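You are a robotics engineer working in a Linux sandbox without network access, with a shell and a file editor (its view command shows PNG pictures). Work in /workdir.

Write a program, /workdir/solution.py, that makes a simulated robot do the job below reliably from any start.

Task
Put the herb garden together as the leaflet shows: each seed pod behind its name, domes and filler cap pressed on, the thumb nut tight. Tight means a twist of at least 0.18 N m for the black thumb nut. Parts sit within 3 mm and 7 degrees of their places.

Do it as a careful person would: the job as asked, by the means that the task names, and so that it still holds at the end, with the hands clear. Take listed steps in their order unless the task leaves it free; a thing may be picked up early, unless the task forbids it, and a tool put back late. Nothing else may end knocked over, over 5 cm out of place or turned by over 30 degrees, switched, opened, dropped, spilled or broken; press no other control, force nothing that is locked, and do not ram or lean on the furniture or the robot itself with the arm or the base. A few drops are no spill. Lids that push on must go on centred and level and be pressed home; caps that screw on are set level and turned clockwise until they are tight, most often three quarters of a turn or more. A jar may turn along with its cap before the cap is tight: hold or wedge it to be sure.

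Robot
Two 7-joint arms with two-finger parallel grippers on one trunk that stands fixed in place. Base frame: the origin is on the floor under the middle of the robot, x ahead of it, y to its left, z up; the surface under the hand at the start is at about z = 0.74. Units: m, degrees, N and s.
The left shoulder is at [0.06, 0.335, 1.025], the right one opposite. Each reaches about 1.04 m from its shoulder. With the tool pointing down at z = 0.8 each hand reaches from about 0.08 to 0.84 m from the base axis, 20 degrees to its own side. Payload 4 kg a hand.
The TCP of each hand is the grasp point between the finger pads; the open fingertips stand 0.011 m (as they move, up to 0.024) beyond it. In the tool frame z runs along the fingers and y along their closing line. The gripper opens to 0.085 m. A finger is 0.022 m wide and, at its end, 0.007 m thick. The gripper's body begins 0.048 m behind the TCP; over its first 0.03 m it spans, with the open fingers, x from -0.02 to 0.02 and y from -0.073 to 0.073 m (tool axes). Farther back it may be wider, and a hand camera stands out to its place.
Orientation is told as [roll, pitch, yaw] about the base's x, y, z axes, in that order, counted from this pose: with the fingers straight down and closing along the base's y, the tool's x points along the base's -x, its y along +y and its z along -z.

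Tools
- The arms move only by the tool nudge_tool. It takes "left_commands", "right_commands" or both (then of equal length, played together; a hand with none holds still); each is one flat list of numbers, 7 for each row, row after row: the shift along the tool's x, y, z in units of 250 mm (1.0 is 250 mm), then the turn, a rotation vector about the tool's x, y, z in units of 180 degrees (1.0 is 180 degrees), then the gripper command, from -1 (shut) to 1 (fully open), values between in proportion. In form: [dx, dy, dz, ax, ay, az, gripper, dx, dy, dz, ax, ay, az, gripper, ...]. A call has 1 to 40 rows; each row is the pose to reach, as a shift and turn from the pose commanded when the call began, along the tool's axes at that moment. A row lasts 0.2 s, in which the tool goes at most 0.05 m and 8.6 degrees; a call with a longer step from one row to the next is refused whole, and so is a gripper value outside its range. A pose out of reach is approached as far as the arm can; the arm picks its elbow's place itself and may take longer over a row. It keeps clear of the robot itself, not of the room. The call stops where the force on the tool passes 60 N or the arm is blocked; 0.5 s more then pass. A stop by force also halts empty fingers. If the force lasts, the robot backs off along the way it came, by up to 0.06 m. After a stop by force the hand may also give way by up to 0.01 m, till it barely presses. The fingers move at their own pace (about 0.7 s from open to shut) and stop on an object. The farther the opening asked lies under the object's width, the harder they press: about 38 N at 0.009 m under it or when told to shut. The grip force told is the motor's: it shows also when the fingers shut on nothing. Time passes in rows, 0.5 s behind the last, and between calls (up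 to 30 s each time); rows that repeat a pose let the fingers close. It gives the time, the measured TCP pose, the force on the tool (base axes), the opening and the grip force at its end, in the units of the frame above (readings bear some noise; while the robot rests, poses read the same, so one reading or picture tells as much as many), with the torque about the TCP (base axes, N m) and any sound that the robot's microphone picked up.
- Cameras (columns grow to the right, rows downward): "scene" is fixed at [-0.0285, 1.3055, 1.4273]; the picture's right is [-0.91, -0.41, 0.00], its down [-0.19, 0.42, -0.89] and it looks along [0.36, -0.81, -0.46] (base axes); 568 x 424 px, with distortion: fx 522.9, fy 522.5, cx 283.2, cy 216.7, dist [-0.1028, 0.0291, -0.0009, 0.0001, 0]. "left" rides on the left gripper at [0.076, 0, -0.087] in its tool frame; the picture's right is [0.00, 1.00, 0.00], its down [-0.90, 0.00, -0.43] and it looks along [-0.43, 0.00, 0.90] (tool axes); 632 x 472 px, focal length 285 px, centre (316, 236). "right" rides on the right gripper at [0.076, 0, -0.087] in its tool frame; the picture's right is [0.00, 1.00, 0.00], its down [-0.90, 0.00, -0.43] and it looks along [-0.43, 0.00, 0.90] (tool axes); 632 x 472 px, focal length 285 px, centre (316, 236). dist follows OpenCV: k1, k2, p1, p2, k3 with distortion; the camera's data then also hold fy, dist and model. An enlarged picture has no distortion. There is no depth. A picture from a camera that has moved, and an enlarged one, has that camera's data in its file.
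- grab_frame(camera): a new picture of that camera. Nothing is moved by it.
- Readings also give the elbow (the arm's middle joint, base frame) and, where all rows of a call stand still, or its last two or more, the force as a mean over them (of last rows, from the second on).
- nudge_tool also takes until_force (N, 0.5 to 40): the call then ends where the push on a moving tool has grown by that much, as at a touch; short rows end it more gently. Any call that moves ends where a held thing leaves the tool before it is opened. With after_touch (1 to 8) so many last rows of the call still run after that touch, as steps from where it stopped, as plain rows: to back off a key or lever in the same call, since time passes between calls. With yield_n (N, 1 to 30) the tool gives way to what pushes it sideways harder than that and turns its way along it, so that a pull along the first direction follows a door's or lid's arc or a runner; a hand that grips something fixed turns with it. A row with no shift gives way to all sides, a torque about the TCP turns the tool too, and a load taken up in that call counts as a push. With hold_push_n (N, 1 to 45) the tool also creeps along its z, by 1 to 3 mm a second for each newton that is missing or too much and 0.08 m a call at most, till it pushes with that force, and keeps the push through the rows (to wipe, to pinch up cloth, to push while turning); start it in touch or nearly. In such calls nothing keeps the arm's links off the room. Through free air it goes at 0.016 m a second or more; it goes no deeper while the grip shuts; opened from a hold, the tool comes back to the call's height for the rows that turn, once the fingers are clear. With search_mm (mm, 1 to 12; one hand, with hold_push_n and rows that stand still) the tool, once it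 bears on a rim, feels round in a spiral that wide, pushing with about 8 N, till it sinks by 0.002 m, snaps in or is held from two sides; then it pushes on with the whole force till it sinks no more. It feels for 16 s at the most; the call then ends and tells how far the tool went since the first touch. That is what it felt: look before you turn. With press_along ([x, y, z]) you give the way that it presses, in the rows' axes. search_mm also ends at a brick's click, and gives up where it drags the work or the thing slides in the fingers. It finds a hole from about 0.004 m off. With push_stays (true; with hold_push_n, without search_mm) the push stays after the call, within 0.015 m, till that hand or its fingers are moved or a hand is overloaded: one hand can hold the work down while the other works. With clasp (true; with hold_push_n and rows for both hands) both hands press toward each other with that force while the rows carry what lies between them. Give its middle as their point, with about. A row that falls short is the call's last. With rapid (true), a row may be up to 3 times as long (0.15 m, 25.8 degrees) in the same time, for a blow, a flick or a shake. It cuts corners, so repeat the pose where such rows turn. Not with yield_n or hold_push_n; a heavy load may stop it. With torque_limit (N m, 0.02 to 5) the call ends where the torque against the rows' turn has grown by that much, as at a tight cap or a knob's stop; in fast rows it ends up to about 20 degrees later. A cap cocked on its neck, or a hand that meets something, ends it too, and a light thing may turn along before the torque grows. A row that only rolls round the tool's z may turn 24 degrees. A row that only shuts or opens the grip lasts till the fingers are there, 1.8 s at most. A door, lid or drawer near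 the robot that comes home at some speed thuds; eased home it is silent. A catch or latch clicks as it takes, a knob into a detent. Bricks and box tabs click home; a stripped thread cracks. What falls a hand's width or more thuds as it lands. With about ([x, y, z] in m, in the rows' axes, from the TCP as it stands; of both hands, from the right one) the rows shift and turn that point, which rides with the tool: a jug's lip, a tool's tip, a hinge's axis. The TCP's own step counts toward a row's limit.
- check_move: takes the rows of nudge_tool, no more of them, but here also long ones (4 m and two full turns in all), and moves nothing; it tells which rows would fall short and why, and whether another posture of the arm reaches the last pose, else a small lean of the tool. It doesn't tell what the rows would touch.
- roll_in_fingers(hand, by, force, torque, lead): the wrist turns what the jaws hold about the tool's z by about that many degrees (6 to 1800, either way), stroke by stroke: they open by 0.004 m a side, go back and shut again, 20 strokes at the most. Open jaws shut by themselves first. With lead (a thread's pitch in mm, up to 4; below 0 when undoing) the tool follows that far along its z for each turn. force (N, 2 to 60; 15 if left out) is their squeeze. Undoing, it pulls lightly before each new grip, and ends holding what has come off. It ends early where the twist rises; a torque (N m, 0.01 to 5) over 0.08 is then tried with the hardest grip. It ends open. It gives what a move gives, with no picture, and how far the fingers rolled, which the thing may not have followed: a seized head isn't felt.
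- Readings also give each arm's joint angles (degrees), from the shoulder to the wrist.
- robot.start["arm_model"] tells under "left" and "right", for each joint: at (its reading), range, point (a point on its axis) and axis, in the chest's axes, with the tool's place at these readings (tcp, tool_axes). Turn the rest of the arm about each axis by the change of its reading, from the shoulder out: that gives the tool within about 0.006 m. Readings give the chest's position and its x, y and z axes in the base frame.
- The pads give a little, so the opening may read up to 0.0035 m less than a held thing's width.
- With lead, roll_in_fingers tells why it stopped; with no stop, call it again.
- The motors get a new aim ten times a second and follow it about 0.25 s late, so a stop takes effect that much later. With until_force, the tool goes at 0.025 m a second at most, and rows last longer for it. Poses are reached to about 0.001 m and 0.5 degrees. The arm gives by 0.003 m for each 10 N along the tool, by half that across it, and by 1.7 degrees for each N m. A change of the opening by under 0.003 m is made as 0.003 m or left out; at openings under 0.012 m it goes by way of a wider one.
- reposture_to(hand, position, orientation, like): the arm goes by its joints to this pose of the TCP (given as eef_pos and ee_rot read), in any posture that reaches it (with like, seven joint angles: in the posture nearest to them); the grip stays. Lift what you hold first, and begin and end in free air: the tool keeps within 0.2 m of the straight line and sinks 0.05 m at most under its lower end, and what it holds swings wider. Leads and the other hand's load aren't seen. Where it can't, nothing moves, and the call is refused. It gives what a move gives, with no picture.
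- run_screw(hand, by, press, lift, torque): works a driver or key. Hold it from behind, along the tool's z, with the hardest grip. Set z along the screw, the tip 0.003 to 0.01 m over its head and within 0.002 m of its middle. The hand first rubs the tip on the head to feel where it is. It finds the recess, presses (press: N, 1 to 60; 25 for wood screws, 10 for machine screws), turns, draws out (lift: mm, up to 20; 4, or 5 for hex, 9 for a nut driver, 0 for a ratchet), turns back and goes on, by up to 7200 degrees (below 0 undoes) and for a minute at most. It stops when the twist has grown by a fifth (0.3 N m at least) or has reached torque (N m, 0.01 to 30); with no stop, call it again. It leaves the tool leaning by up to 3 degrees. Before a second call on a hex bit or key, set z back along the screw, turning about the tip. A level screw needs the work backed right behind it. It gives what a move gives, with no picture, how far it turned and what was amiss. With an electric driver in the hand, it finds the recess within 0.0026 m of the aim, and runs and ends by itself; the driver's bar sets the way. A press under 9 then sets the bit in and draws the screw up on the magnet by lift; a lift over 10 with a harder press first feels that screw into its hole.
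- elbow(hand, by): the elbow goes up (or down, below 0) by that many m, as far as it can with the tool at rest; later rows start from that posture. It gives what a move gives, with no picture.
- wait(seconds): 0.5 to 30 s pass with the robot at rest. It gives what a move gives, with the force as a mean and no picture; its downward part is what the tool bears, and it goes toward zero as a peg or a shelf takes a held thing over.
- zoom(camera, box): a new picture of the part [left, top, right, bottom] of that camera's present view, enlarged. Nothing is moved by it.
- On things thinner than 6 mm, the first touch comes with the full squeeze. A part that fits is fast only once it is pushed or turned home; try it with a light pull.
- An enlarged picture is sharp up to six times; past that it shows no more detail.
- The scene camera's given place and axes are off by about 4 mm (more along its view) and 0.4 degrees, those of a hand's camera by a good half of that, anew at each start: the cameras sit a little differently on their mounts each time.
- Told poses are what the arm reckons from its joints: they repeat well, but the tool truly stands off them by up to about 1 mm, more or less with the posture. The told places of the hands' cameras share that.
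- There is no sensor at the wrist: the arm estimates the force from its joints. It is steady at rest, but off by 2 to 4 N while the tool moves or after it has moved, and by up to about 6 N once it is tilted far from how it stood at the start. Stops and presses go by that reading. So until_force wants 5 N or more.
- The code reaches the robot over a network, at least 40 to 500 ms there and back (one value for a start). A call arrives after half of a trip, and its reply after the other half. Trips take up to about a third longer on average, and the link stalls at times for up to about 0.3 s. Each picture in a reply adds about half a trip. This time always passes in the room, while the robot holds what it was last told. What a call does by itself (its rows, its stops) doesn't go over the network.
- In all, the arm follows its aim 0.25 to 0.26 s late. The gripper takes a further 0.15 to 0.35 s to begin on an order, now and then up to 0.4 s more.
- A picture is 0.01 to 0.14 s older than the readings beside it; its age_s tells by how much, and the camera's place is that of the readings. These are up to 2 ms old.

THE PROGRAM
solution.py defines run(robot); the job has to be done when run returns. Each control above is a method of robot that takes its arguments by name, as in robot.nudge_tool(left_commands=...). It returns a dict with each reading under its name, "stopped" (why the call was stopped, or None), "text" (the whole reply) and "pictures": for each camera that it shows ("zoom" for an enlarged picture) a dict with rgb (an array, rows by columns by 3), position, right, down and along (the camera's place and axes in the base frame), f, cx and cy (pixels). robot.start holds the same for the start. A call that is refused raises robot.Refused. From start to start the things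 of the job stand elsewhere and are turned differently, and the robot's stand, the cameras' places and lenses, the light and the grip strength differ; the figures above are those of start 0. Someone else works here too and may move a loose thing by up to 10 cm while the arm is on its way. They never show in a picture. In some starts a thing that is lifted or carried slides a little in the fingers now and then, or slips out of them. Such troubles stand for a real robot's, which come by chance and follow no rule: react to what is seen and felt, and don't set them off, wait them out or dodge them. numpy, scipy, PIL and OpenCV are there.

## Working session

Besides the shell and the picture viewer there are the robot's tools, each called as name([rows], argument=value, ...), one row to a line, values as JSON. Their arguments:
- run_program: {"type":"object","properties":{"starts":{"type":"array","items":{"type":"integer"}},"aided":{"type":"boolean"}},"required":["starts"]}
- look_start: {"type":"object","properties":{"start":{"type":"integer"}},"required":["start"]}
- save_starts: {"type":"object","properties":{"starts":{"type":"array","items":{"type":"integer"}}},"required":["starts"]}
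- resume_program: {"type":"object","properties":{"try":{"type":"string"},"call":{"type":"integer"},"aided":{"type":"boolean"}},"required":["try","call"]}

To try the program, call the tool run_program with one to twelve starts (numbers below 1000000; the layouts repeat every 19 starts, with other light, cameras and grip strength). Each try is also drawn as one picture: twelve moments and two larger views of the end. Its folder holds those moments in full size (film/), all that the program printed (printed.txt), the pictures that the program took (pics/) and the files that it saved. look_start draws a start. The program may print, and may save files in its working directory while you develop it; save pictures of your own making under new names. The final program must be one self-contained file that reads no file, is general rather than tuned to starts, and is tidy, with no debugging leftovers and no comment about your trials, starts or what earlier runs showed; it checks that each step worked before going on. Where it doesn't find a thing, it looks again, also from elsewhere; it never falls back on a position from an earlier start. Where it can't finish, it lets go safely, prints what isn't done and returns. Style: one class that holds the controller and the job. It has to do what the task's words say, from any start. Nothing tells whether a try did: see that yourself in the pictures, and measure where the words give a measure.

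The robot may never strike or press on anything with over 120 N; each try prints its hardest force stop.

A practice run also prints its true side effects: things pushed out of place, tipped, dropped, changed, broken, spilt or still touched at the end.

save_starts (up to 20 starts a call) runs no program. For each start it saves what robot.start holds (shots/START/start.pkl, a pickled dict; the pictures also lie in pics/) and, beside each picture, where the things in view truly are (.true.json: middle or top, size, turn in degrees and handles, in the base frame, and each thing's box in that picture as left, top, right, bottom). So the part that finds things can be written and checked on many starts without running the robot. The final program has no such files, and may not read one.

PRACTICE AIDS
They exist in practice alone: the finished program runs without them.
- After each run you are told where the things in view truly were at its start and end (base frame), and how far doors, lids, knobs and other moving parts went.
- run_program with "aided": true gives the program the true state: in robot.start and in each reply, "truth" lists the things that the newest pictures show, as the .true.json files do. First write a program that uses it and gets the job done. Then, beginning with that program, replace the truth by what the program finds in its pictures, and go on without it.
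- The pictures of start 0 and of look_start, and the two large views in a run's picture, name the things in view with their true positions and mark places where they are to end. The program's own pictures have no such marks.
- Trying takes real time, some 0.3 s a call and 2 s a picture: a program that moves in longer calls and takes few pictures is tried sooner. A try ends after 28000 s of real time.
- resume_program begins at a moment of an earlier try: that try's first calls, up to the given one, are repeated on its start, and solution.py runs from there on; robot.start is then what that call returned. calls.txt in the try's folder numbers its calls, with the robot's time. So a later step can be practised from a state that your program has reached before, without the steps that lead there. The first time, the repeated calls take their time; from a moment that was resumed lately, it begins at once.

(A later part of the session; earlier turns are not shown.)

```bash
cd /workdir && cat src/d_move.py
```

```text
    # ---------------------------------------------------------------- the arms

    def call(self, control, **arguments):
        try:
            reply = getattr(self.robot, control)(**arguments)
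        except self.robot.Refused as refusal:
            raise self.Setback(f'{control} was refused: {refusal}') from refusal
        self.state = {**self.state, **reply}
        self.snaps += 'heard: snap' in reply['text']
        return reply

    def tool_pose(self, *coordinates, **angles):
        """A pose of the tool; with no roll and pitch its fingers point straight down."""
        return self.frame(*coordinates, **angles) @ DOWN

    def tool(self, hand):
        return self.tool_pose(*1000 * np.array(self.state[hand + '_eef_pos']), *self.state[hand + '_ee_rot'])

    def gap(self, hand):
        return 1000 * self.state[hand + '_finger_gap']

    @staticmethod
    def fingertip(gap):
        """How far the fingertips stand beyond the TCP at this opening."""
        return np.sqrt(57.15 ** 2 - (gap / 2 - 4.9) ** 2) - 32.3

    def hand_boxes(self, gap):
        """Boxes (low and high corner, tool frame) round fingers and palm, then camera and wrist."""
        half, tip = gap / 2, self.fingertip(gap)
        finger = np.array([
            [(-11, half, tip - 38), (11, half + 7.5, tip)],
            [(-11, half, tip - 45), (11, half + 14, tip - 7)],
            [(-19.5, half, tip - 62), (19.5, half + 20, tip - 40)],
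            [(-14, half, tip - 62), (14, half + 32, tip - 45)],
            [(-19.5, half / 2 + 4, -92), (19.5, 58 + gap / 6, tip - 62)]])
        rest = [[(-20, -42, -100), (20, 42, -48)], [(65, -14, -115), (97, 14, -78)],
                [(-55, -20, -120), (70, 20, -80)], [(-44, -44, -330), (44, 44, -98)],
                [(35, -46, -162), (80, 46, -138)]]
        return np.vstack([finger, np.sort(finger * (1, -1, 1), axis=1), rest])

    @staticmethod
    def wrist(hand, pose):
        return pose[:3, 3] - WRIST_TO_TCP * pose[:3, 2] - SHOULDERS[hand]

    def swing(self, hand, pose):
        """The hand's turn about the vertical, from 0 to 360 between the stops of its last joint."""
        return (self.heading(-pose[:3, 0]) - self.heading(self.wrist(hand, pose))) % 360

    def strain(self, hand, pose):
        """How awkward a pose is for an arm: 0 when easy, infinite when out of reach."""
        wrist = self.wrist(hand, pose)
        span = np.linalg.norm(wrist)
        if not NEAREST < span < FARTHEST:
            return np.inf
        rise = np.arcsin(wrist[2] / span) - np.arccos(
            (span ** 2 + FOREARM ** 2 - UPPER_ARM ** 2) / (2 * span * FOREARM))
        outward = wrist[:2] / np.linalg.norm(wrist[:2])
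        forearm = np.r_[np.cos(rise) * outward, np.sin(rise)] @ pose[:3, :3]
        bend = np.degrees(np.arccos(forearm[2]))
        from_stop = min(180 - abs(self.heading(forearm)), 180 - abs(self.swing(hand, pose) - 180))
        across = -self.heading(wrist) * np.sign(SHOULDERS[hand][1])
        if not 15 < bend < 108 or from_stop < 15 or across > 73 or (pose[:2, :2] @ forearm[:2]) @ outward < 0:
            return np.inf
        return np.maximum([span - 690, 50 - from_stop, 30 - bend, across - 60], 0) @ (1 / 20, 1 / 15, 1 / 10, 1 / 8)

    def within_reach(self, hand, pose):
        """The pose, drawn toward the shoulder or pushed away from it as far as the arm needs."""
        wrist = self.wrist(hand, pose)
        flat = np.linalg.norm(wrist[:2])
        near, far = np.sqrt(np.maximum(np.array([NEAREST, FARTHEST]) ** 2 - wrist[2] ** 2, 0))
        return self.shifted(pose, *wrist[:2] * (np.clip(flat, near, far) / flat - 1))

    def line(self, hand, start, goal, step=40.):
        """Poses from start to goal, a row apart, turning the way that the last joint allows."""
        ends = np.array([np.r_[pose[:3, 3], Rotation.from_matrix((pose @ DOWN)[:3, :3]).as_euler('xyz', degrees=True)]
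                         for pose in (start, goal)])
        turn = (ends[1, 5] - ends[0, 5] + 180) % 360 - 180
        if abs(turn) > 5 or np.linalg.norm(ends[1, :2] - ends[0, :2]) > 100:
            joint = self.state[hand + '_joint angles'][6] * np.sign(-SHOULDERS[hand][1]) + 180
            swing = joint + (self.swing(hand, start) - joint + 180) % 360 - 180
            turn = (self.swing(hand, goal) + self.heading(self.wrist(hand, goal))
                    - swing - self.heading(self.wrist(hand, start)))
        way = np.r_[ends[1, :5] - ends[0, :5], turn]
        count = int(max(np.linalg.norm(way[:3]) / step, np.linalg.norm(way[3:]) / 7.5)) + 1
        return [self.tool_pose(*ends[0] + way * (row + 1) / count) for row in range(count)]

    def nudge(self, hand, rows, **options):
        """Runs rows of (shift, rotation vector, opening); tells why the call stopped, if it did."""
        numbers = [float(number) for shift, turn, opening in rows
                   for number in (*np.divide(shift, 250), *np.divide(turn, 180), 2 * opening / WIDEST - 1)]
        stop = self.call('nudge_tool', **{hand + '_commands': numbers}, **options)['stopped']
        self.opening[hand] = rows[-1][2]
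        hold = self.held[hand]
        if hold and (self.gap(hand) < hold.gap - 1.8 or 'held thing left' in (stop or '')):
            self.held[hand] = None
            self.forget(hold.part)
            raise self.Setback(f'the {hold.part.kind} slipped out of the fingers')
        return stop

    def follow(self, hand, poses, opening=None, **options):
        """Takes the tool through these poses, in as few calls as their rows allow."""
        opening = self.opening[hand] if opening is None else opening
        origin, poses = self.tool(hand), list(poses)
        while poses:
            rows, last, back = [], np.zeros(6), np.linalg.inv(origin)
            while poses and len(rows) < 38 and np.linalg.norm(last[3:]) < 150:
                origin = poses.pop(0)
                step = back @ origin
                row = np.r_[step[:3, 3], Rotation.from_matrix(step[:3, :3]).as_rotvec(degrees=True)]
                count = int(max(np.linalg.norm(row[:3] - last[:3]) / 49, np.linalg.norm(row[3:] - last[3:]) / 8.5)) + 1
                rows += [(between[:3], between[3:], opening) for between in np.linspace(last, row, count + 1)[1:]]
                last = row
            stop = self.nudge(hand, rows, **options)
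            if stop and not options and 'held thing left' not in stop:
                raise self.Setback(f'the {hand} hand was stopped: {stop}')
            if stop:
                return stop
        return None

    def move(self, hand, goal, step=30.):
        """Goes straight to a pose. After a push the arm's aim lies deep, so that may take a second go."""
        for _ in range(3):
            path = [self.within_reach(hand, pose) for pose in self.line(hand, self.tool(hand), goal, step)]
            self.follow(hand, path)
            if np.linalg.norm((path[-1] - self.tool(hand))[:3, 3]) < 4:
                return
        raise self.Setback(f'the {hand} arm fell short of its goal')

    def rise(self, hand, height):
        """Goes straight up, by this much at least, till the hand and its load are clear."""
        self.move(hand, self.above(hand, self.shifted(self.tool(hand), z=height), self.gap(hand)))

    def grip(self, hand, opening):
        self.nudge(hand, [((0, 0, 0), (0, 0, 0), max(opening, 0))])

    def lower(self, hand, goal, force=6):
        """Goes over the goal and down to it, till a touch; tells how far above it the tool ends."""
        above = self.shifted(goal, z=self.tool(hand)[2, 3] - goal[2, 3])
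        path = self.line(hand, self.tool(hand), above, 4) + self.line(hand, above, goal, 5)
        self.follow(hand, path, until_force=force)
        return self.tool(hand)[2, 3] - goal[2, 3]

    def push(self, hand, force, rows=8, **options):
        """Presses straight down with this force."""
        down = [float(value) for value in -self.tool(hand)[2, :3]]
        self.nudge(hand, [((0, 0, 0), (0, 0, 0), self.opening[hand])] * rows,
                   hold_push_n=force, press_along=down, **options)

    # ---------------------------------------------------------------- keeping clear

    def obstacles(self, *left_out):
        """Points on the surfaces of all known things but these and what the hands hold."""
        left_out = [*left_out, *(hold.part for hold in self.held.values() if hold)]
        return np.vstack([np.zeros((1, 3))] + [self.apply(part.pose, self.skin(part.kind)) for part in self.parts
                                               if not any(part is other for other in left_out)])

    @staticmethod
    def bottom(pose, boxes):
        return pose[2, 3] + np.minimum(*(boxes * pose[2, :3]).transpose(1, 0, 2)).sum(axis=1).min()

    def room(self, cloud, pose, boxes, below=30.):
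        """The least distance, up to 30, from boxes at a pose to the points, but for those well below them."""
        local = (cloud[cloud[:, 2] > self.bottom(pose, boxes) - below] - pose[:3, 3]) @ pose[:3, :3]
        near = ((local > boxes.min(axis=(0, 1)) - 30) & (local < boxes.max(axis=(0, 1)) + 30)).all(axis=1)
        local, boxes = np.float32(local[near, None]), np.float32(boxes)
        outside = np.maximum(np.maximum(boxes[:, 0] - local, local - boxes[:, 1]), 0)
        return np.sqrt((outside ** 2).sum(axis=2).min(initial=900))

    def is_free(self, hand, pose, cloud, gap):
        """Whether hand and load pass here, well clear of what is known and over all small things."""
        bodies = [(pose, self.hand_boxes(gap))]
        hold = self.held[hand]
        if hold:
            bodies.append((pose @ hold.pose, np.array([[body.corners.min(axis=0), body.corners.max(axis=0)]
                                                       for body in self.shapes[hold.part.kind]])))
        return all(self.bottom(*body) > TABLE + 85 and self.room(cloud, *body) > 16 for body in bodies)

    def above(self, hand, pose, gap):
        """The lowest free pose over this one."""
        cloud = self.obstacles()
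        for height in range(0, 400, 8):
            raised = self.within_reach(hand, self.shifted(pose, z=height))
            if self.is_free(hand, raised, cloud, gap):
                return raised
        raise self.Setback('there is no room over the work')

    def travel(self, hand, goal, opening=None):
        """Goes up as far as needed, across and down to the goal, with the other hand out of the way."""
        other = HANDS[hand == 'left']
        if self.working == other:
            self.park(other)
        self.working = hand
        start, cloud = self.tool(hand), self.obstacles()
        gap = max(self.gap(hand), opening or 0)
        for height in np.arange(min(start[2, 3], goal[2, 3]), TABLE + 480, 15):
            first, second = (self.shifted(pose, z=max(0, height - pose[2, 3])) for pose in (start, goal))
            across = [self.within_reach(hand, pose) for pose in (first, *self.line(hand, first, second))]
            if all(self.is_free(hand, pose, cloud, gap) for pose in across):
                break
        else:
            raise self.Setback('there is no free way')
        if first[2, 3] > start[2, 3]:
            up = [self.within_reach(hand, pose) for pose in self.line(hand, start, first, 30)]
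            if opening is not None and opening > self.opening[hand]:
                self.follow(hand, up)
                across = across[1:]
            else:
                across = up + across
        else:
            across = across[1:]
        if second[2, 3] > goal[2, 3]:
            across += [self.within_reach(hand, pose) for pose in (second, *self.line(hand, second, goal, 25))]
        self.follow(hand, across, opening)
        error = np.linalg.inv(across[-1]) @ self.tool(hand)
        if np.linalg.norm(error[:3, 3]) > 12 or np.trace(error[:3, :3]) < 2.99:
            raise self.Setback(f'the {hand} arm fell short of its goal')

    def park(self, hand):
        side = np.sign(SHOULDERS[hand][1])
        spot = np.array([400, 520 * side, TABLE + 330])
        swing = np.clip(self.swing(hand, self.tool(hand)), 90, 270)
        self.travel(hand, self.tool_pose(*spot, yaw=self.heading(spot - SHOULDERS[hand]) + swing))
        self.working = None
```

```bash
cd /workdir && cat src/c_find.py
```

```text
    # ---------------------------------------------------------------- finding things

    def look(self, hand, at=None, field=None):
        """A new view from a hand's camera, enlarged round a point if a field width is given."""
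        if field is None:
            return self.make_view(hand, self.call('grab_frame', camera=hand)['pictures'][hand])
        wide = self.robot.start['pictures'][hand]
        size = np.array(wide['rgb'].shape[1::-1])
        camera = Record(pose=self.tool(hand) @ CAMERA, focal=wide['f'], centre=size / 2)
        distance = np.linalg.norm(at - camera.pose[:3, 3])
        half = size / 2 * np.clip(field * camera.focal / distance / size[1], 1 / 5, 1)
        middle = np.clip(self.project(camera, np.asarray(at)), half, size - half)
        box = [int(round(edge)) for edge in (*(middle - half), *(middle + half))]
        return self.make_view(hand, self.call('zoom', camera=hand, box=box)['pictures']['zoom'])

    def stances(self, kind, area, upset):
        """Groups of poses in which a thing may rest, each with its area. After an upset it may have fallen."""
        turns = range(0, 360, 5) if kind in LARGE else (0,)
        groups = [] if kind == 'post' else [[self.frame(yaw=turn) for turn in turns]]
        floors = [(TABLE, area)]
        if upset and kind not in LARGE:
            lying = self.lying(kind)
            groups.append([self.frame(yaw=turn) @ lying for turn in range(0, 360, 10 if kind in ROUND else 4)])
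            groups += [[self.inverted(kind)]] * (kind in ROUND)
            if self.steps[0].part:
                top = self.apply(self.steps[0].part.pose, self.shapes['deck'][0].corners)
                floors.append((top[:, 2].max(), cv2.convexHull(np.float32(top[:, :2]))[:, 0]))
        return [([self.shifted(pose, z=level) for pose in group], area) for group in groups for level, area in floors]

    def looks(self, kind):
        return self.shapes['fallen post' if kind == 'post' else kind]

    def weigh(self, kind, pose, views):
        """The fit of a loose thing to the views, with the `likeness` of its colours; None if it isn't there."""
        shape, lying = self.looks(kind), self.tipped(pose) == 1
        slack, reach = (((10, 10, 3, 0, 0, 5), 14) if kind in LARGE else
                        ((8, 8, 0, 0, 0, 8), 8) if lying else ((4, 4, 0, 0, 0, 0), 6))
        fits = [(self.fit(shape, pose, [view], slack, reach), view) for view in views]
        weights = np.array([result.shown ** 2 for result, _ in fits])
        scores = [result.shown and self.likeness(shape, result.pose, view) for result, view in fits]
        likeness = max(weights * scores) if kind == 'post' else weights @ scores / (weights.sum() + .05)
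        if likeness <= .3:
            return None
        result = self.fit(shape, pose, views, np.multiply(slack, (1, 1, 0, 1, 1, 1)), reach)
        result.likeness = likeness
        return result

    def find(self, kind, views, area, upset=False):
        """The pose of the most likely thing of a kind within a polygon, or None.

        A fallen part has much the same colours in any stance, so its edges decide between them.
        """
        found = [self.weigh(kind, pose, views) for stances, area in self.stances(kind, area, upset)
                 for pose in self.proposals(self.looks(kind), stances, views, area, 7 if kind in LARGE else 4)]
        if upset and kind not in LARGE:
            ranks = [(fit.likeness * fit.sharp * fit.count ** .2, fit.pose) for fit in found
                     if fit and fit.likeness * fit.match > .3]
        else:
            ranks = [(fit.likeness, fit.pose) for fit in found if fit]
        return max(ranks, key=lambda rank: rank[0], default=(0, None))[1]

    @staticmethod
    def around(part):
        """The area within which someone may have moved a part."""
        return part.pose[:2, 3] + 130 * np.array([(-1, -1), (1, -1), (1, 1), (-1, 1)])

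    def missing(self):
        known = [part.kind for part in self.parts]
        return [kind for kind, count in KIT.items() for _ in range(count - known.count(kind))]

    def take_stock(self, views, kinds, upset):
        """Adds the things of these kinds that the views show to the known parts."""
        views = [self.without(view, self.parts, by_colour=True) for view in views]
        for kind in kinds:
            pose = self.find(kind, views, self.mat, upset)
            if pose is None and kind == 'post' and 'holder' not in self.missing():
                pose = self.shifted(self.part('holder').pose, z=HOLDER_FLOOR)
            if pose is not None:
                self.parts.append(Record(kind=kind, pose=pose, place=None, upset=upset and kind in ROUND))
                views = [self.without(view, self.parts[-1:], by_colour=True) for view in views]

    def overview(self, hand, spots):
        """Views from high over these (x, y to the hand's own side, lean), for either hand."""
        views = []
        for x, y, lean in spots:
            spot = np.array([x, y * np.sign(SHOULDERS[hand][1]), TABLE + 360])
            yaw = self.heading(spot - SHOULDERS[hand]) + 180
            self.travel(hand, self.within_reach(hand, self.tool_pose(*spot, 0, lean, yaw)), WIDEST)
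            views.append(self.look(hand))
        return views

    def views_of(self, hand, part):
        """Views of a part from above and close by, each from another side."""
        for swing, height in ((180, 70), (90, 110), (270, 110)):
            spot = np.r_[part.pose[:2, 3], self.top(part) + height]
            pose = self.tool_pose(*spot, yaw=self.heading(spot - SHOULDERS[hand]) + swing) @ self.frame(-30)
            self.travel(hand, self.above(hand, pose, WIDEST), WIDEST)
            yield self.look(hand)

    def survey(self):
        """Finds everything on the table and calibrates both cameras on the way."""
        self.parts, self.mount = [], {hand: np.eye(4) for hand in HANDS}
        views = [self.look(hand) for hand in HANDS]
        views += self.overview('right', SURVEY_SPOTS) + self.overview('left', SURVEY_SPOTS)
        self.mat = self.find_mat(views)
        self.complete(views, (*LARGE, 'post'))
        for hand in HANDS:
            views += self.calibrate(hand)
        for view in views:
            view.pose = view.told @ self.mount[view.hand]
        for part in self.parts:
            if part.kind != 'post':
                part.pose = self.fit(self.shapes[part.kind], part.pose, views, (5, 5, 0, 0, 0, 3)).pose
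        self.part('post').pose = self.shifted(self.part('holder').pose, z=HOLDER_FLOOR)
        self.complete(views, KIT)
        return views

    def complete(self, views, kinds, upset=False):
        """Looks for what is missing of these kinds, from other places too if need be."""
        for hand, spots in ((None, ()), *product(HANDS, (OTHER_SPOTS,))):
            wanted = [kind for kind in self.missing() if kind in kinds]
            if wanted:
                views += self.overview(hand, spots)
                self.take_stock(views, wanted, upset)

    def calibrate(self, hand):
        """Finds how the camera sits on the hand from views of the deck at two turns and heights."""
        deck = self.part('deck')
        probes = np.array(list(product((-100, 100), (-50, 50), (DECK_TOP,))), float)
        views, sights = [], []
        for yaw, height in ((180, 380), (180, 190), (0, 190)):
            pose = self.tool_pose(*deck.pose[:2, 3], TABLE + height, yaw=yaw)
            self.travel(hand, self.within_reach(hand, pose @ self.frame(-76 + height / 8, 0, 87)), WIDEST)
            views.append(self.look(hand))
            result = self.fit(self.shapes['deck'], deck.pose, views[-1:], (9, 9, 4, .5, .5, 3), 10)
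            if result.match < .7:
                raise self.Setback('the deck was not seen well enough to calibrate on')
            sights.append(self.apply(np.linalg.inv(views[-1].pose) @ result.pose, probes))

        def misfit(x):
            truth = self.apply(deck.pose @ self.frame(x[6], x[7], yaw=x[8]), probes)
            errors = [self.apply(view.told @ self.frame(*x[:6]), sight) - truth
                      for view, sight in zip(views, sights)]
            return np.r_[np.ravel(np.array(errors) * (1, 1, .5)) / .6, x[:3] / 2.5, x[3:6] / .25]

        solution = least_squares(misfit, np.zeros(9))
        self.log('calib', np.abs(solution.fun).max().round(1)) #DEV
        if abs(solution.fun).max() > 4.5:
            raise self.Setback('the views of the deck do not agree')
        self.mount[hand] = self.frame(*solution.x[:6])
        return views

    def part(self, kind):
        for part in self.parts:
            if part.kind == kind:
                return part
        raise self.Setback(f'no {kind} was found')

    def forget(self, part):
        self.parts = [other for other in self.parts if other is not part]
        if part.place:
            part.place.part = None

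    def load(self, hand):
        """What a hand holds, where it is now: a list of one part or none."""
        hold = self.held[hand]
        return [Record(kind=hold.part.kind, pose=self.tool(hand) @ hold.pose)] if hold else []

    def settle(self):
        """Lets the seated parts follow what they sit on."""
        for place in self.steps:
            if place.part:
                place.part.pose = place.base.pose @ place.pose

    def locate(self, part, view):
        """Measures a loose part in a close view; False if it is not where it was thought to be."""
        shape = self.looks(part.kind)
        view = self.without(view, [other for other in self.parts if other is not part and other.kind != 'post'], True)
        turn = 4 if part.kind in LARGE else 8 * (self.tipped(part.pose) == 1)
        result = self.fit(shape, part.pose, [view], (8, 8, 0, 0, 0, turn), 7)
        found = result.shown > .2 and result.match > max(.5, 1.05 - self.likeness(shape, result.pose, view))
        self.scores = np.round([result.match, result.shown, self.likeness(shape, result.pose, view)], 2).tolist() #DEV
        if found:
            part.pose = result.pose
        return found

    def locate_top(self, hand, part):
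        """Measures the head of the post or the hub of the hood in an enlarged view; False if it isn't there."""
        shape, slack, step, pivot = {
            'post': ('post head', (2, 2, 0, 0, 0, 1.5), 2, (0, 0, SHOULDER + HUB_TOP / 2)),
            'hood': ('hub', (3, 3, 1, 2, 2, 2), 4, (0, HUB_Y, HUB_TOP))}[part.kind]
        view = self.without(self.look(hand, self.apply(part.pose, pivot), 70), self.load(hand))
        result = self.fit_around(self.shapes[shape], part.pose, view, slack, 8, step, pivot)
        self.scores = round(float(result.sharp), 2), int(result.count) #DEV
        if result.sharp < .45 or result.count < 30:
            return False
        part.pose = result.pose
        if part.place:
            part.place.pose = np.linalg.inv(part.place.base.pose) @ part.pose
            self.settle()
        return True

    def relocate(self, part, views):
        """Looks near by for a loose part that has gone from its place, or whose stance is in doubt."""
        self.forget(part)
        views = [self.without(view, self.parts, by_colour=True) for view in views]
        pose = self.find(part.kind, views, self.around(part), part.upset)
        if pose is None:
            raise self.Setback(f'the {part.kind} is no longer where it was')
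        part.pose, part.upset = pose, False
        self.parts.append(part)

    def locate_trough(self, view, by_deck):
        """Measures the trough, by its own outline or that of the deck in it; False if it has been moved away."""
        trough = self.part('trough')
        seated = [part for part in self.parts if part.place and part.kind != 'deck']
        view = self.without(view, seated + self.load(view.hand))
        shape, offset = self.shapes['seated deck' if by_deck else 'trough'], self.frame(z=DECK_FOOT * by_deck)
        for spread, step in ((0, 6), (21, 7)):
            result = self.fit_around(shape, trough.pose @ offset, view, (6, 6, 0, 0, 0, 2), spread, step)
            if result.match > .8:
                break
        self.scores = round(float(result.match), 2), int(result.count), spread #DEV
        moved = np.linalg.norm((result.pose - trough.pose @ offset)[:3, 3]) > 4
        if result.match < (.7 if moved else .55) or result.count < 20:
            return False
        trough.pose = result.pose @ np.linalg.inv(offset)
        self.settle()
        return True

    def relocate_trough(self, views):
        """Finds the trough in views from above, wherever it stands now."""
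        trough, shape = self.part('trough'), self.shapes['trough']
        result = self.fit(shape, trough.pose, views, (6, 6, 0, 0, 0, 2))
        self.scores = round(float(result.match), 2) #DEV
        if result.match < .7:
            loose = [part for part in self.parts if part is not trough and not part.place and part.kind != 'deck']
            pose = self.find('trough', [self.without(view, loose, True) for view in views], self.around(trough))
            if pose is not None:
                result = max(result, self.fit(shape, pose, views, (6, 6, 0, 0, 0, 2)), key=lambda result: result.match)
        trough.pose = result.pose
        self.settle()

    def review(self, views):
        """Measures the known things anew in views from above, and forgets those that are gone."""
        self.relocate_trough(views)
        for part in [part for part in self.parts if not part.place and part.kind not in ('trough', 'post')]:
            others = [other for other in self.parts if other is not part and other.kind != 'post']
            result = self.weigh(part.kind, part.pose, [self.without(view, others, True) for view in views])
            if result and result.match > .5:
                part.pose = result.pose
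            else:
                self.forget(part)

    def locate_held(self, hand, view):
        """Measures how the part sits in the fingers now: it may have slid down, and a long one may have swung."""
        hold = self.held[hand]
        kind, pose = hold.part.kind, view.tool @ hold.pose
        about = self.shifted(view.tool, *self.apply(pose, GRIPS[kind].pinch) - view.tool[:3, 3])
        best, best_score = pose, .35
        for swing, slide in product((0,) if kind in ROUND else sorted(range(-24, 25, 3), key=abs), (0, 4, 8, 12)):
            guess = self.shifted(about @ self.frame(pitch=swing) @ np.linalg.inv(about) @ pose, z=-slide)
            slack = .7, .5, 1.5 if slide else .3, .2, 1.2 if swing else .3, .3
            handicap = .1 * (slide > 0) + .25 * (swing != 0) + (slide + abs(swing)) / 400
            if best_score < 1 - handicap:
                result = self.fit(self.shapes[kind], guess, [view], slack, 3, about)
                score = result.match - handicap - np.linalg.norm(result.pose[:2, 3] - guess[:2, 3]) ** 2 / 60
                if score > best_score:
                    best, best_score = result.pose, score
        self.scores = best_score #DEV
        hold.pose, hold.part.pose = np.linalg.inv(view.tool) @ best, best

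    def is_seated(self, part, view):
        """Whether a view shows a part in its place. Putting it in may have shifted the trough."""
        if part.kind == 'deck':
            result = self.fit_around(self.shapes['seated deck'], part.pose, view, (6, 6, 0, 0, 0, 3), 21, 7)
            pose = result.pose @ np.linalg.inv(part.place.pose)
            trough = self.fit(self.shapes['trough'], pose, [view], (4, 4, 0, 0, 0, 1))
            self.scores = np.round([result.match, trough.match, np.linalg.norm((trough.pose - pose)[:3, 3])], 2) #DEV
            if min(result.match - .7, trough.match - .5) < 0 or np.linalg.norm((trough.pose - pose)[:3, 3]) > 4:
                return False
            self.part('trough').pose = pose
            self.settle()
            return True
        self.locate_trough(view, by_deck=part.place.on == 'deck')
        shape = self.shapes['seated ' + part.kind]
        slack, reach, pivot = (((2, 2, 1.5, 3, 1, 3), 7, (0, HUB_Y, HUB_TOP)) if part.kind == 'hood' else
                               ((1, 1, 3, 0, 0, 3 * (part.kind == 'post')), 5, (0, 0, 0)))
        result = self.fit(shape, part.pose, [view], slack, reach, part.pose @ self.frame(*pivot))
        off = np.linalg.norm(self.apply(result.pose, pivot) - self.apply(part.pose, pivot))
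        self.scores = np.round([result.match, off, self.likeness(shape, result.pose, view)], 2) #DEV
        return (result.match > .65 and off < max(5.5, part.place.entry / 4)
                and self.likeness(shape, result.pose, view) >= 0)

    def locate_hood(self, hood, view):
        """The pose of the hood on its post, and how far it is turned against the trough."""
        view = self.without(view, [self.part('nut')])
        hub = hood.pose @ self.frame(0, HUB_Y, HUB_TOP)
        guesses = [hub @ self.frame(yaw=yaw) @ np.linalg.inv(hub) @ hood.pose for yaw in (0, -2, -4, 2)]
        seen = max((self.fit(self.shapes['hood'], guess, [view], (3, 3, 1, 1, 1, 3), 6, hub) for guess in guesses),
                   key=lambda result: result.match)
        view = self.without(view, [Record(kind='hood', pose=seen.pose)])
        under = self.fit(self.shapes['trough'], self.part('trough').pose, [view], (6, 6, 0, 0, 0, 2))
        self.scores = np.round([seen.match, under.match], 2) #DEV
        if min(seen.match, under.match) < .45:
            raise self.Setback('the hood was not seen well')
        return seen.pose, self.heading((np.linalg.inv(under.pose) @ seen.pose)[:3, 0])
```

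```bash
cd /workdir && cat src/z_dev.py src/x_deck.py src/x_102.py src/x_run.py src/x_state.py; cat ed.py mk.sh clean.sh ev.sh
```

```text
import pickle, time, traceback, warnings; warnings.simplefilter('ignore')
class Dev(HerbGarden):
    n=0
    def __init__(s,robot):
        s.logf=open('log.txt','w'); s.T0=time.time(); s.truths={}; s.tag=''; s.ncall=0
        super().__init__(robot)
    def log(s,*a): print(f"{s.state['t']:.0f} c{s.ncall}",*a,file=s.logf,flush=True)
    def call(s,control,**kw):
        s.ncall+=1
        try: r=super().call(control,**kw)
        except s.Setback as e: s.log('REFUSED',e); raise
        heard=[l for l in r['text'].split('\n') if l.startswith('heard')]
        if control=='nudge_tool':
            h='left' if 'left_commands' in kw else 'right'; o={k:v for k,v in kw.items() if 'commands' not in k and k!='press_along'}
            s.log('  .',h[0],len(kw[h+'_commands'])//7,o or '',(np.array(r[h+'_eef_pos'])*1000).round(1).tolist(),r[h+'_ee_rot'],'F',r[h+'_ft_force'],'Tz',r[h+'_wrist_torque'][2],'g',round(r[h+'_finger_gap']*1000,1),r[h+'_grip_force'],'q7',r[h+'_joint angles'][6],(r['stopped'] or '')[:110],heard or '')
        return r
    def make_view(s,hand,picture):
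        v=super().make_view(hand,picture); v.n=s.n
        d=dict(picture); d['jpg']=cv2.imencode('.png',d.pop('rgb'))[1]
        hold=s.held[hand]
        pickle.dump(dict(hand=hand,picture=d,state={k:x for k,x in s.state.items() if k not in('pictures','arm_model')},mount=s.mount,tag=s.tag,mat=dict(s.mat_colour),
            parts=[(p.kind,p.pose,bool(p.place)) for p in s.parts],hold=hold and (hold.part.kind,hold.pose)),open(f'v{s.n:03d}.pkl','wb'))
        s.log('view',s.n,hand,s.tag); s.n+=1
        return v
    def spy(s,hand):
        T={t['name'].split()[-1]:t for t in s.state.get('truth',[])}
        s.log('SPY',*[f"{k}{[round(x*1000) for x in T[k]['centre']]} y{T[k]['yaw']} t{T[k]['tilt']}" for k in('trough','post','hood','nut') if k in T])
def ps(p): return np.r_[p[:3,3],Rotation.from_matrix(p[:3,:3]).as_euler('xyz',degrees=True)].round(1).tolist()
def wrap(name,show=lambda s,a,r:''):
    f=getattr(HerbGarden,name)
    def w(s,*a,**k):
        old,s.tag=s.tag,name; t=time.time()
        try: r=f(s,*a,**k)
        except Exception as e: s.log(name,'RAISED',repr(e)[:150]); raise
        finally: s.tag=old
        s.log(name,show(s,a,r),f'({time.time()-t:.0f}s)'); return r
    setattr(Dev,name,w)
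def tru(s,part):
    c=[t for t in s.state.get('truth',[]) if part.kind in t['name']]
    if not c: return ''
    top=np.vstack([b.corners for b in s.shapes[part.kind]]); mid=s.apply(part.pose,(top.max(0)+top.min(0))/2)
    t=min(c,key=lambda t:np.linalg.norm(np.array(t['centre'])*1000-mid))
    return f"err{(mid-np.array(t['centre'])*1000).round(1).tolist()} yaw{t['yaw']} tilt{t['tilt']}"
wrap('survey',lambda s,a,r:([(p.kind,ps(p.pose)) for p in s.parts],s.missing(),{h:ps(m) for h,m in s.mount.items()}))
wrap('plan',lambda s,a,r:(a[0].kind,r and (r.hand,r.turn,r.lean,r.opening,round(float(r.cost),1),'' if r.place.base else (s.tipped(r.place.pose),ps(r.place.pose)[:3]))))
wrap('locate',lambda s,a,r:(a[0].kind,bool(r),s.scores,ps(a[0].pose),tru(s,a[0])))
wrap('relocate',lambda s,a,r:(a[0].kind,s.tipped(a[0].pose),ps(a[0].pose),tru(s,a[0])))
wrap('locate_held',lambda s,a,r:(ps(s.held[a[0]].pose),tru(s,s.held[a[0]].part)))
wrap('locate_top',lambda s,a,r:(a[1].kind,r,s.scores,ps(a[1].pose),tru(s,a[1])))
wrap('locate_trough',lambda s,a,r:(r,s.scores,ps(s.part('trough').pose),tru(s,s.part('trough'))))
wrap('relocate_trough',lambda s,a,r:(s.scores,ps(s.part('trough').pose),tru(s,s.part('trough'))))
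wrap('is_seated',lambda s,a,r:(a[0].kind,bool(r),s.scores.tolist(),tru(s,a[0])))
wrap('locate_hood',lambda s,a,r:(round(float(r[1]),1),s.scores.tolist()))
wrap('resists',lambda s,a,r:r)
wrap('recover',lambda s,a,r:(s.missing(),[(p.kind,ps(p.pose),tru(s,p)) for p in s.parts if not p.place and(s.tipped(p.pose) or p.upset or p.pose[2,3]>750)]))
wrap('install',lambda s,a,r:a[0].kind+' ================')
for n in('make_room','let_go','inspect','pick','aim','insert','draw_near','tighten','press_home','straighten','retighten'): wrap(n)
class Done(Exception): pass
class X(Dev):
    def ends(s,hand):
        hold=s.held[hand]; e=np.array([(-158,0,0),(158,0,0.)])
        return (s.apply(s.tool(hand)@hold.pose,e)-s.apply(hold.seat,e))[:,2].round(1).tolist()
    def tr(s):
        T={t['name'].split()[-1]:t for t in s.robot.grab_frame(camera='scene').get('truth',[])}
        d,t=T['deck'],T['trough']; off=(np.array(d['centre'])-t['centre'])*1000; a=np.radians(t['yaw'])
        return f"TRUE along{off[0]*np.cos(a)+off[1]*np.sin(a):.1f} across{-off[0]*np.sin(a)+off[1]*np.cos(a)+18.5:.1f} z{d['centre'][2]*1000-819:.0f} ft{d['foot_top_z']} tilt{d['tilt']}"
    def insert(s,hand,place):
        for dx,dy in((0,0),(1,0),(-1,0),(2,0),(-2,0),(3,0),(-3,0),(2,1.5),(-2,-1.5),(0,2),(0,-2)):
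            goal=s.aim(hand,place); seat=s.held[hand].seat
            goal=s.shifted(goal,*(seat[:2,:2]@(dx,dy)))
            s.travel(hand,s.shifted(goal,z=place.entry+16)); s.move(hand,s.shifted(goal,z=place.entry+7))
            goal=s.shifted(goal,z=-2); s.lower(hand,goal); e=s.ends(hand)
            print(dx,dy,e,s.tr(),end=' | ')
            if max(e)>4:
                s.push(hand,10,2,search_mm=4)
                s.lower(hand,s.shifted(s.tool(hand),z=goal[2,3]-s.tool(hand)[2,3]))
                print('search',s.ends(hand),s.tr(),end='')
            print()
        raise Done
def run(robot):
    try: X(robot).run()
    except Done: pass
    except Exception: print(traceback.format_exc()[-400:])
def run(robot):
    g=Dev(robot); hand='left'; g.working=hand; g.opening={h:g.gap(h) for h in HANDS}
    T=g.tool(hand); nut=Record(kind='nut',pose=g.frame(T[0,3],T[1,3],940),place=None)
    place=Record(hand=hand,part=nut)
    call=g.call
    def spy(control,**kw):
        r=call(control,**kw)
        if control=='nudge_tool' and g.ncall>22 and len(kw[hand+'_commands'])>7:
            robot_r=robot.grab_frame(camera='scene')
            T={t['name'].split()[-1]:t for t in robot_r.get('truth',[])}
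            g.log('SPY',*[f"{k}{[round(x*1000) for x in T[k]['centre']]} y{T[k]['yaw']} t{T[k]['tilt']}" for k in('trough','post','hood','nut') if k in T])
        return r
    g.call=spy
    try: g.tighten(place)
    except Exception: print(traceback.format_exc()[-200:])
def run(robot):
    g=Dev(robot)
    try: g.run()
    except Exception:
        g.log(traceback.format_exc()); print(traceback.format_exc()[-150:])
STATE={'hand': 'left', 'parts': [('deck', [[-0.9726, -0.2326, -0.0, 531.8332], [0.2326, -0.9726, -0.0, -11.2112], [-0.0, -0.0, 1.0, 804.0], [0.0, 0.0, 0.0, 1.0]], True), ('trough', [[-0.9726, -0.2326, -0.0, 531.8332], [0.2326, -0.9726, -0.0, -11.2112], [-0.0, -0.0, 1.0, 740.0], [0.0, 0.0, 0.0, 1.0]], False), ('leaflet', [[0.158, 0.9874, -0.0, 813.0331], [-0.9874, 0.158, -0.0, 286.0016], [-0.0, 0.0, 1.0, 740.0], [0.0, 0.0, 0.0, 1.0]], False), ('hood', [[-0.973, -0.2307, -0.0046, 524.7029], [0.2306, -0.973, 0.0041, -39.459], [-0.0055, 0.003, 1.0, 920.0212], [0.0, 0.0, 0.0, 1.0]], True), ('holder', [[0.004, 1.0, -0.0, 669.4223], [-1.0, 0.004, -0.0, 194.6247], [-0.0, 0.0, 1.0, 740.0], [0.0, 0.0, 0.0, 1.0]], False), ('post', [[-0.9726, -0.2325, -0.0, 513.6926], [0.2325, -0.9726, -0.0, -87.5081], [-0.0, -0.0, 1.0, 770.0], [0.0, 0.0, 0.0, 1.0]], True), ('basil', [[-0.9726, -0.2326, -0.0, 646.4897], [0.2326, -0.9726, -0.0, -30.506], [-0.0, -0.0, 1.0, 786.0], [0.0, 0.0, 0.0, 1.0]], True), ('chive', [[-0.9726, -0.2326, -0.0, 582.6885], [0.2326, -0.9726, -0.0, -15.2494], [-0.0, -0.0, 1.0, 786.0], [0.0, 0.0, 0.0, 1.0]], True), ('dill', [[-0.9726, -0.2326, -0.0, 484.6525], [0.2326, -0.9726, -0.0, 8.1937], [-0.0, -0.0, 1.0, 786.0], [0.0, 0.0, 0.0, 1.0]], True), ('thyme', [[-0.9726, -0.2326, -0.0, 420.8512], [0.2326, -0.9726, -0.0, 23.4503], [-0.0, -0.0, 1.0, 786.0], [0.0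, 0.0, 0.0, 1.0]], True), ('basket', [[-0.9726, -0.2326, -0.0, 582.6885], [0.2326, -0.9726, -0.0, -15.2494], [-0.0, -0.0, 1.0, 770.0], [0.0, 0.0, 0.0, 1.0]], True), ('basket', [[-0.9726, -0.2326, -0.0, 646.4897], [0.2326, -0.9726, -0.0, -30.506], [-0.0, -0.0, 1.0, 770.0], [0.0, 0.0, 0.0, 1.0]], True), ('basket', [[-0.9726, -0.2326, -0.0, 484.6525], [0.2326, -0.9726, -0.0, 8.1937], [-0.0, -0.0, 1.0, 770.0], [0.0, 0.0, 0.0, 1.0]], True), ('basket', [[-0.9726, -0.2326, -0.0, 420.8512], [0.2326, -0.9726, -0.0, 23.4503], [-0.0, -0.0, 1.0, 770.0], [0.0, 0.0, 0.0, 1.0]], True), ('dome', [[-0.9726, -0.2326, -0.0, 582.6885], [0.2326, -0.9726, -0.0, -15.2494], [-0.0, -0.0, 1.0, 819.0], [0.0, 0.0, 0.0, 1.0]], True), ('dome', [[-0.9726, -0.2326, -0.0, 484.6525], [0.2326, -0.9726, -0.0, 8.1937], [-0.0, -0.0, 1.0, 819.0], [0.0, 0.0, 0.0, 1.0]], True), ('dome', [[-0.9726, -0.2326, -0.0, 646.4897], [0.2326, -0.9726, -0.0, -30.506], [-0.0, -0.0, 1.0, 819.0], [0.0, 0.0, 0.0, 1.0]], True), ('dome', [[-0.9726, -0.2326, -0.0, 420.8512], [0.2326, -0.9726, -0.0, 23.4503], [-0.0, -0.0, 1.0, 819.0], [0.0, 0.0, 0.0, 1.0]], True), ('cap', [[-0.9726, -0.2326, -0.0, 443.1784], [0.2326, -0.9726, -0.0, -25.0728], [-0.0, -0.0, 1.0, 802.0], [0.0, 0.0, 0.0, 1.0]], True), ('dipstick', [[-0.9726, -0.2326, -0.0, 604.1847], [0.2326, -0.9726, -0.0, -65.5274], [-0.0, -0.0, 1.0, 759.5], [0.0, 0.0, 0.0, 1.0]], True), ('nut', [[-0.973, -0.2307, -0.0046, 514.0004], [0.2306, -0.973, 0.0041, -84.1359], [-0.0055, 0.003, 1.0, 940.1566], [0.0, 0.0, 0.0, 1.0]], True)], 'mount': {'left': [[0.999989, 0.001575, -0.004413, -0.498248], [-0.001572, 0.999999, 0.000501, -0.441308], [0.004413, -0.000494, 0.99999, -6.126469], [0.0, 0.0, 0.0, 1.0]], 'right': [[0.999994, 0.001066, -0.003389, 1.384828], [-0.001074, 0.999997, -0.002167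, -2.204689], [0.003387, 0.00217, 0.999992, 3.143804], [0.0, 0.0, 0.0, 1.0]]}, 'mat': {'left': [4.893074035644531, 5.001194953918457, 4.697141170501709], 'right': [4.701315879821777, 4.779552459716797, 4.496319770812988]}}
def restore(s):
    s.parts=[Record(kind=k,pose=np.array(p),place=None,upset=False,seated=pl) for k,p,pl in STATE['parts']]
    s.mount={h:np.array(m) for h,m in STATE['mount'].items()}; s.mat_colour={h:np.array(m) for h,m in STATE['mat'].items()}
    s.steps=s.places(HERBS); s.working=STATE['hand']; s.mat=np.float32([(300,-600),(900,-600),(900,600),(300,600)])
    for pl in s.steps:
        pl.base=s.part(pl.on); want=pl.base.pose@pl.pose; pl.hand=s.working; pl.snaps=-1
        c=[p for p in s.parts if p.kind==pl.kind and p.seated and not p.place]
        if c:
            p=min(c,key=lambda p:np.linalg.norm((p.pose-want)[:3,3])); p.place=pl; pl.part=p; pl.pose=np.linalg.inv(pl.base.pose)@p.pose
    pics={h:s.call('grab_frame',camera=h)['pictures'][h] for h in HANDS}; s.robot.start['pictures']=pics
    s.opening={h:s.gap(h) for h in HANDS}
def sub(f,a,b,n=1):
    f='src/'+{'a':'a_head','b':'b_see','c':'c_find','d':'d_move','e':'e_job','z':'z_dev'}[f]+'.py'
    s=open(f).read(); assert s.count(a)==n,(f,a,s.count(a)); open(f,'w').write(s.replace(a,b))
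def meth(f,name,text):
    import re
    f='src/'+{'a':'a_head','b':'b_see','c':'c_find','d':'d_move','e':'e_job','z':'z_dev'}[f]+'.py'
    s=open(f).read(); i=s.index(f'    def {name}(')
    m=re.compile(r'\n(?=    def |    @|    # ---|\ndef |\Z)').search(s,i)
    j=m.end()
    if s[:i].endswith('    @staticmethod\n'): i-=len('    @staticmethod\n')
    open(f,'w').write(s[:i]+(text.strip('\n')+'\n\n' if text.strip() else '')+s[j:])
cd /workdir/src; cat a_head.py b_see.py c_find.py d_move.py e_job.py "$@" > ../solution.py
cd /workdir/src; cat a_head.py b_see.py c_find.py d_move.py e_job.py | grep -v '#DEV' | python -c "import sys;print(sys.stdin.read().rstrip())" > ${1:-../solution.py}
# ev.sh run start from to [width]
awk -v a=$3 -v b=$4 '{c=substr($2,2)+0} c>=a&&c<=b' runs/$(printf %03d $1)_start$2/log.txt | grep -v '  \. \|locate_trough (True\|relocate_trough\| view \| aim  \| pick  \| insert  \| inspect  \|let_go  \|None) (\|install RAISED\|insert RAISED\|pick RAISED\|resists' | sed 's/, / /g; s/ ([0-9]*s)$//; s/\.\([0-9]\) / /g; s/-0 /0 /g; s/Setback//; s/ =*$//' | tr -d "'[]{}()" | cut -d' ' -f2- | cut -c1-${5:-130}
```

```bash
cd /workdir && for d in runs/038_*; do echo $d; cat $d/printed.txt | cut -c1-220; done; ls runs | tail -22
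```

```text
runs/038_start64
0 0 [0.8, 0.1] TRUE along-0.3 across0.5 z0 ft[0.804, 0.834] tilt0 | 
1 0 [0.2, 0.7] TRUE along0.7 across0.4 z0 ft[0.804, 0.834] tilt0 | 
-1 0 [0.4, 1.0] TRUE along-1.3 across0.5 z0 ft[0.804, 0.834] tilt0 | 
2 0 [2.0, 6.0] TRUE along2.7 across0.3 z4 ft[0.804, 0.842] tilt1 | search [1.0, -2.7] TRUE along-0.7 across-0.5 z0 ft[0.804, 0.834] tilt0
-2 0 [6.0, 2.0] TRUE along-4.6 across0.8 z4 ft[0.804, 0.842] tilt1 | search [22.7, -27.9] TRUE along-15.4 across-0.5 z-2 ft[0.773, 0.86] tilt11
3 0 [2.2, 6.7] TRUE along3.8 across1.2 z4 ft[0.804, 0.842] tilt1 | search [-27.5, 25.3] TRUE along9.8 across0.8 z-2 ft[0.772, 0.863] tilt11
-3 0 [5.2, 2.6] TRUE along-4.3 across-0.2 z4 ft[0.804, 0.842] tilt1 | search [22.0, -27.2] TRUE along-15.4 across-0.5 z-3 ft[0.772, 0.86] tilt11
2 1.5 [8.0, 8.0] TRUE along1.8 across1.3 z8 ft[0.812, 0.842] tilt0 | search [2.3, -2.6] TRUE along1.7 across0.3 z0 ft[0.804, 0.834] tilt0
-2 -1.5 [5.8, 2.9] TRUE along-3.4 across-1.3 z4 ft[0.804, 0.842] tilt1 | search [22.7, -26.9] TRUE along-12.4 across-1.7 z-2 ft[0.774, 0.86] tilt10
0 2 [6.1, 6.9] TRUE along0.9 across2.4 z7 ft[0.81, 0.842] tilt1 | search [-0.9, -1.7] TRUE along-0.6 across0.5 z0 ft[0.804, 0.834] tilt0
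0 -2 [8.3, 7.5] TRUE along-0.4 across-2.5 z8 ft[0.811, 0.843] tilt1 | search [-1.7, 0.2] TRUE along-2.0 across-0.5 z0 ft[0.804, 0.834] tilt0
runs/038_start95
0 0 [2.8, 6.3] TRUE along1.0 across-0.5 z5 ft[0.805, 0.842] tilt1 | search [-0.7, 0.0] TRUE along-1.0 across1.5 z0 ft[0.804, 0.834] tilt0
1 0 [1.7, 5.7] TRUE along3.0 across0.5 z4 ft[0.804, 0.842] tilt1 | search [-1.0, -0.2] TRUE along-1.0 across0.5 z0 ft[0.804, 0.834] tilt0
-1 0 [-0.3, 0.1] TRUE along-1.0 across-0.5 z0 ft[0.804, 0.834] tilt0 | 
2 0 [7.2, 8.4] TRUE along2.0 across1.5 z8 ft[0.812, 0.842] tilt0 | search [-1.9, 1.0] TRUE along-1.0 across-1.5 z0 ft[0.804, 0.834] tilt0
-2 0 [10.7, 6.3] TRUE along-2.0 across-0.5 z5 ft[0.805, 0.842] tilt1 | search [1.4, 5.8] TRUE along-1.0 across0.5 z0 ft[0.804, 0.834] tilt0
3 0 [3.6, 5.8] TRUE along4.0 across-0.5 z4 ft[0.804, 0.842] tilt1 | search [-26.7, 23.2] TRUE along14.0 across-0.5 z-2 ft[0.772, 0.862] tilt11
-3 0 [7.7, 8.7] TRUE along-2.0 across-0.5 z8 ft[0.812, 0.842] tilt0 | search [23.6, -27.0] TRUE along-11.3 across1.7 z-2 ft[0.771, 0.864] tilt12
2 1.5 [7.4, 7.7] TRUE along3.7 across3.4 z8 ft[0.812, 0.842] tilt0 | search [-0.4, -1.2] TRUE along-0.0 across-0.5 z0 ft[0.804, 0.834] tilt0
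-2 -1.5 [8.8, 8.0] TRUE along-2.0 across-1.5 z8 ft[0.812, 0.842] tilt0 | search [1.5, -1.6] TRUE along1.0 across0.5 z0 ft[0.804, 0.834] tilt0
0 2 [8.5, 8.1] TRUE along1.0 across1.5 z7 ft[0.811, 0.842] tilt1 | search [0.5, -1.0] TRUE along1.0 across0.5 z0 ft[0.804, 0.834] tilt0
0 -2 [8.3, 7.9] TRUE along0.4 across-2.5 z7 ft[0.811, 0.842] tilt1 | search [0.1, -1.5] TRUE along-0.3 across-1.5 z0 ft[0.804, 0.834] tilt0
runs/038_start99
0 0 [0.5, 0.7] TRUE along0.7 across0.4 z0 ft[0.804, 0.834] tilt0 | 
1 0 [-0.1, -0.3] TRUE along0.7 across0.4 z0 ft[0.804, 0.834] tilt0 | 
-1 0 [7.5, 6.7] TRUE along-2.3 across0.6 z7 ft[0.81, 0.842] tilt0 | search [-1.6, -0.2] TRUE along-1.0 across-0.5 z0 ft[0.804, 0.834] tilt0
2 0 [7.8, 8.2] TRUE along2.1 across1.4 z8 ft[0.812, 0.842] tilt0 | search [-0.4, -0.5] TRUE along-0.9 across1.5 z0 ft[0.804, 0.834] tilt0
-2 0 [6.3, 1.7] TRUE along-1.9 across0.6 z4 ft[0.804, 0.842] tilt1 | search [-3.2, 1.6] TRUE along0.0 across-0.5 z0 ft[0.804, 0.834] tilt0
3 0 [1.7, 6.0] TRUE along4.1 across0.3 z4 ft[0.804, 0.842] tilt1 | search [0.4, -3.0] TRUE along0.0 across-0.5 z0 ft[0.804, 0.834] tilt0
-3 0 [6.3, 1.7] TRUE along-1.9 across0.6 z4 ft[0.804, 0.842] tilt1 | search [-3.0, 0.1] TRUE along-0.3 across0.5 z0 ft[0.804, 0.834] tilt0
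2 1.5 [7.6, 8.1] TRUE along1.7 across1.5 z8 ft[0.812, 0.842] tilt0 | search [0.4, -0.8] TRUE along-1.3 across0.5 z0 ft[0.804, 0.834] tilt0
-2 -1.5 [8.0, 7.7] TRUE along-3.3 across-0.4 z8 ft[0.81, 0.843] tilt1 | search [-0.1, -0.4] TRUE along0.7 across0.4 z0 ft[0.804, 0.834] tilt0
Trying again, as the deck cannot be brought to its place as it is held.
0 0 [0.0, -0.2] TRUE along34.1 across-167.3 z-64 ft[0.74, 0.771] tilt1 | 
1 0 [0.4, 0.9] TRUE along33.2 across-166.3 z-64 ft[0.74, 0.77] tilt0 | 
-1 0 [0.8, 1.3] TRUE along35.2 across-166.4 z-64 ft[0.74, 0.77] tilt0 | 
2 0 [0.1, 0.1] TRUE along32.2 across-166.2 z-64 ft[0.74, 0.77] tilt0 | 
-2 0 [-0.5, -0.2] TRUE along36.2 across-166.5 z-64 ft[0.74, 0.77] tilt0 | 
3 0 [0.0, -0.3] TRUE along32.2 across-166.2 z-64 ft[0.74, 0.771] tilt0 | 
-3 0 [5.1, 5.0] TRUE along37.2 across-166.5 z-64 ft[0.74, 0.77] tilt0 | search [3.1, 4.2] TRUE along39.1 across-167.7 z-64 ft[0.74, 0.77] tilt0
2 1.5 [0.0, 0.7] TRUE along33.1 across-168.3 z-64 ft[0.74, 0.77] tilt0 | 
-2 -1.5 [-0.5, -0.3] TRUE along36.3 across-165.5 z-64 ft[0.74, 0.77] tilt0 | 
0 2 [0.4, 0.2] TRUE along35.0 across-169.4 z-64 ft[0.74, 0.77] tilt0 | 
0 -2 [-0.0, 0.1] TRUE along34.3 across-164.3 z-64 ft[0.74, 0.77] tilt0 | 
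027_start103
027_start104
027_start93
027_start94
027_start95
027_start96
027_start97
027_start98
027_start99
028_start95
029_start95
030_start95
031_start102
032_start102
033_start102
034_start102
035_start102
036_start102
037_start102
038_start64
038_start95
038_start99
```

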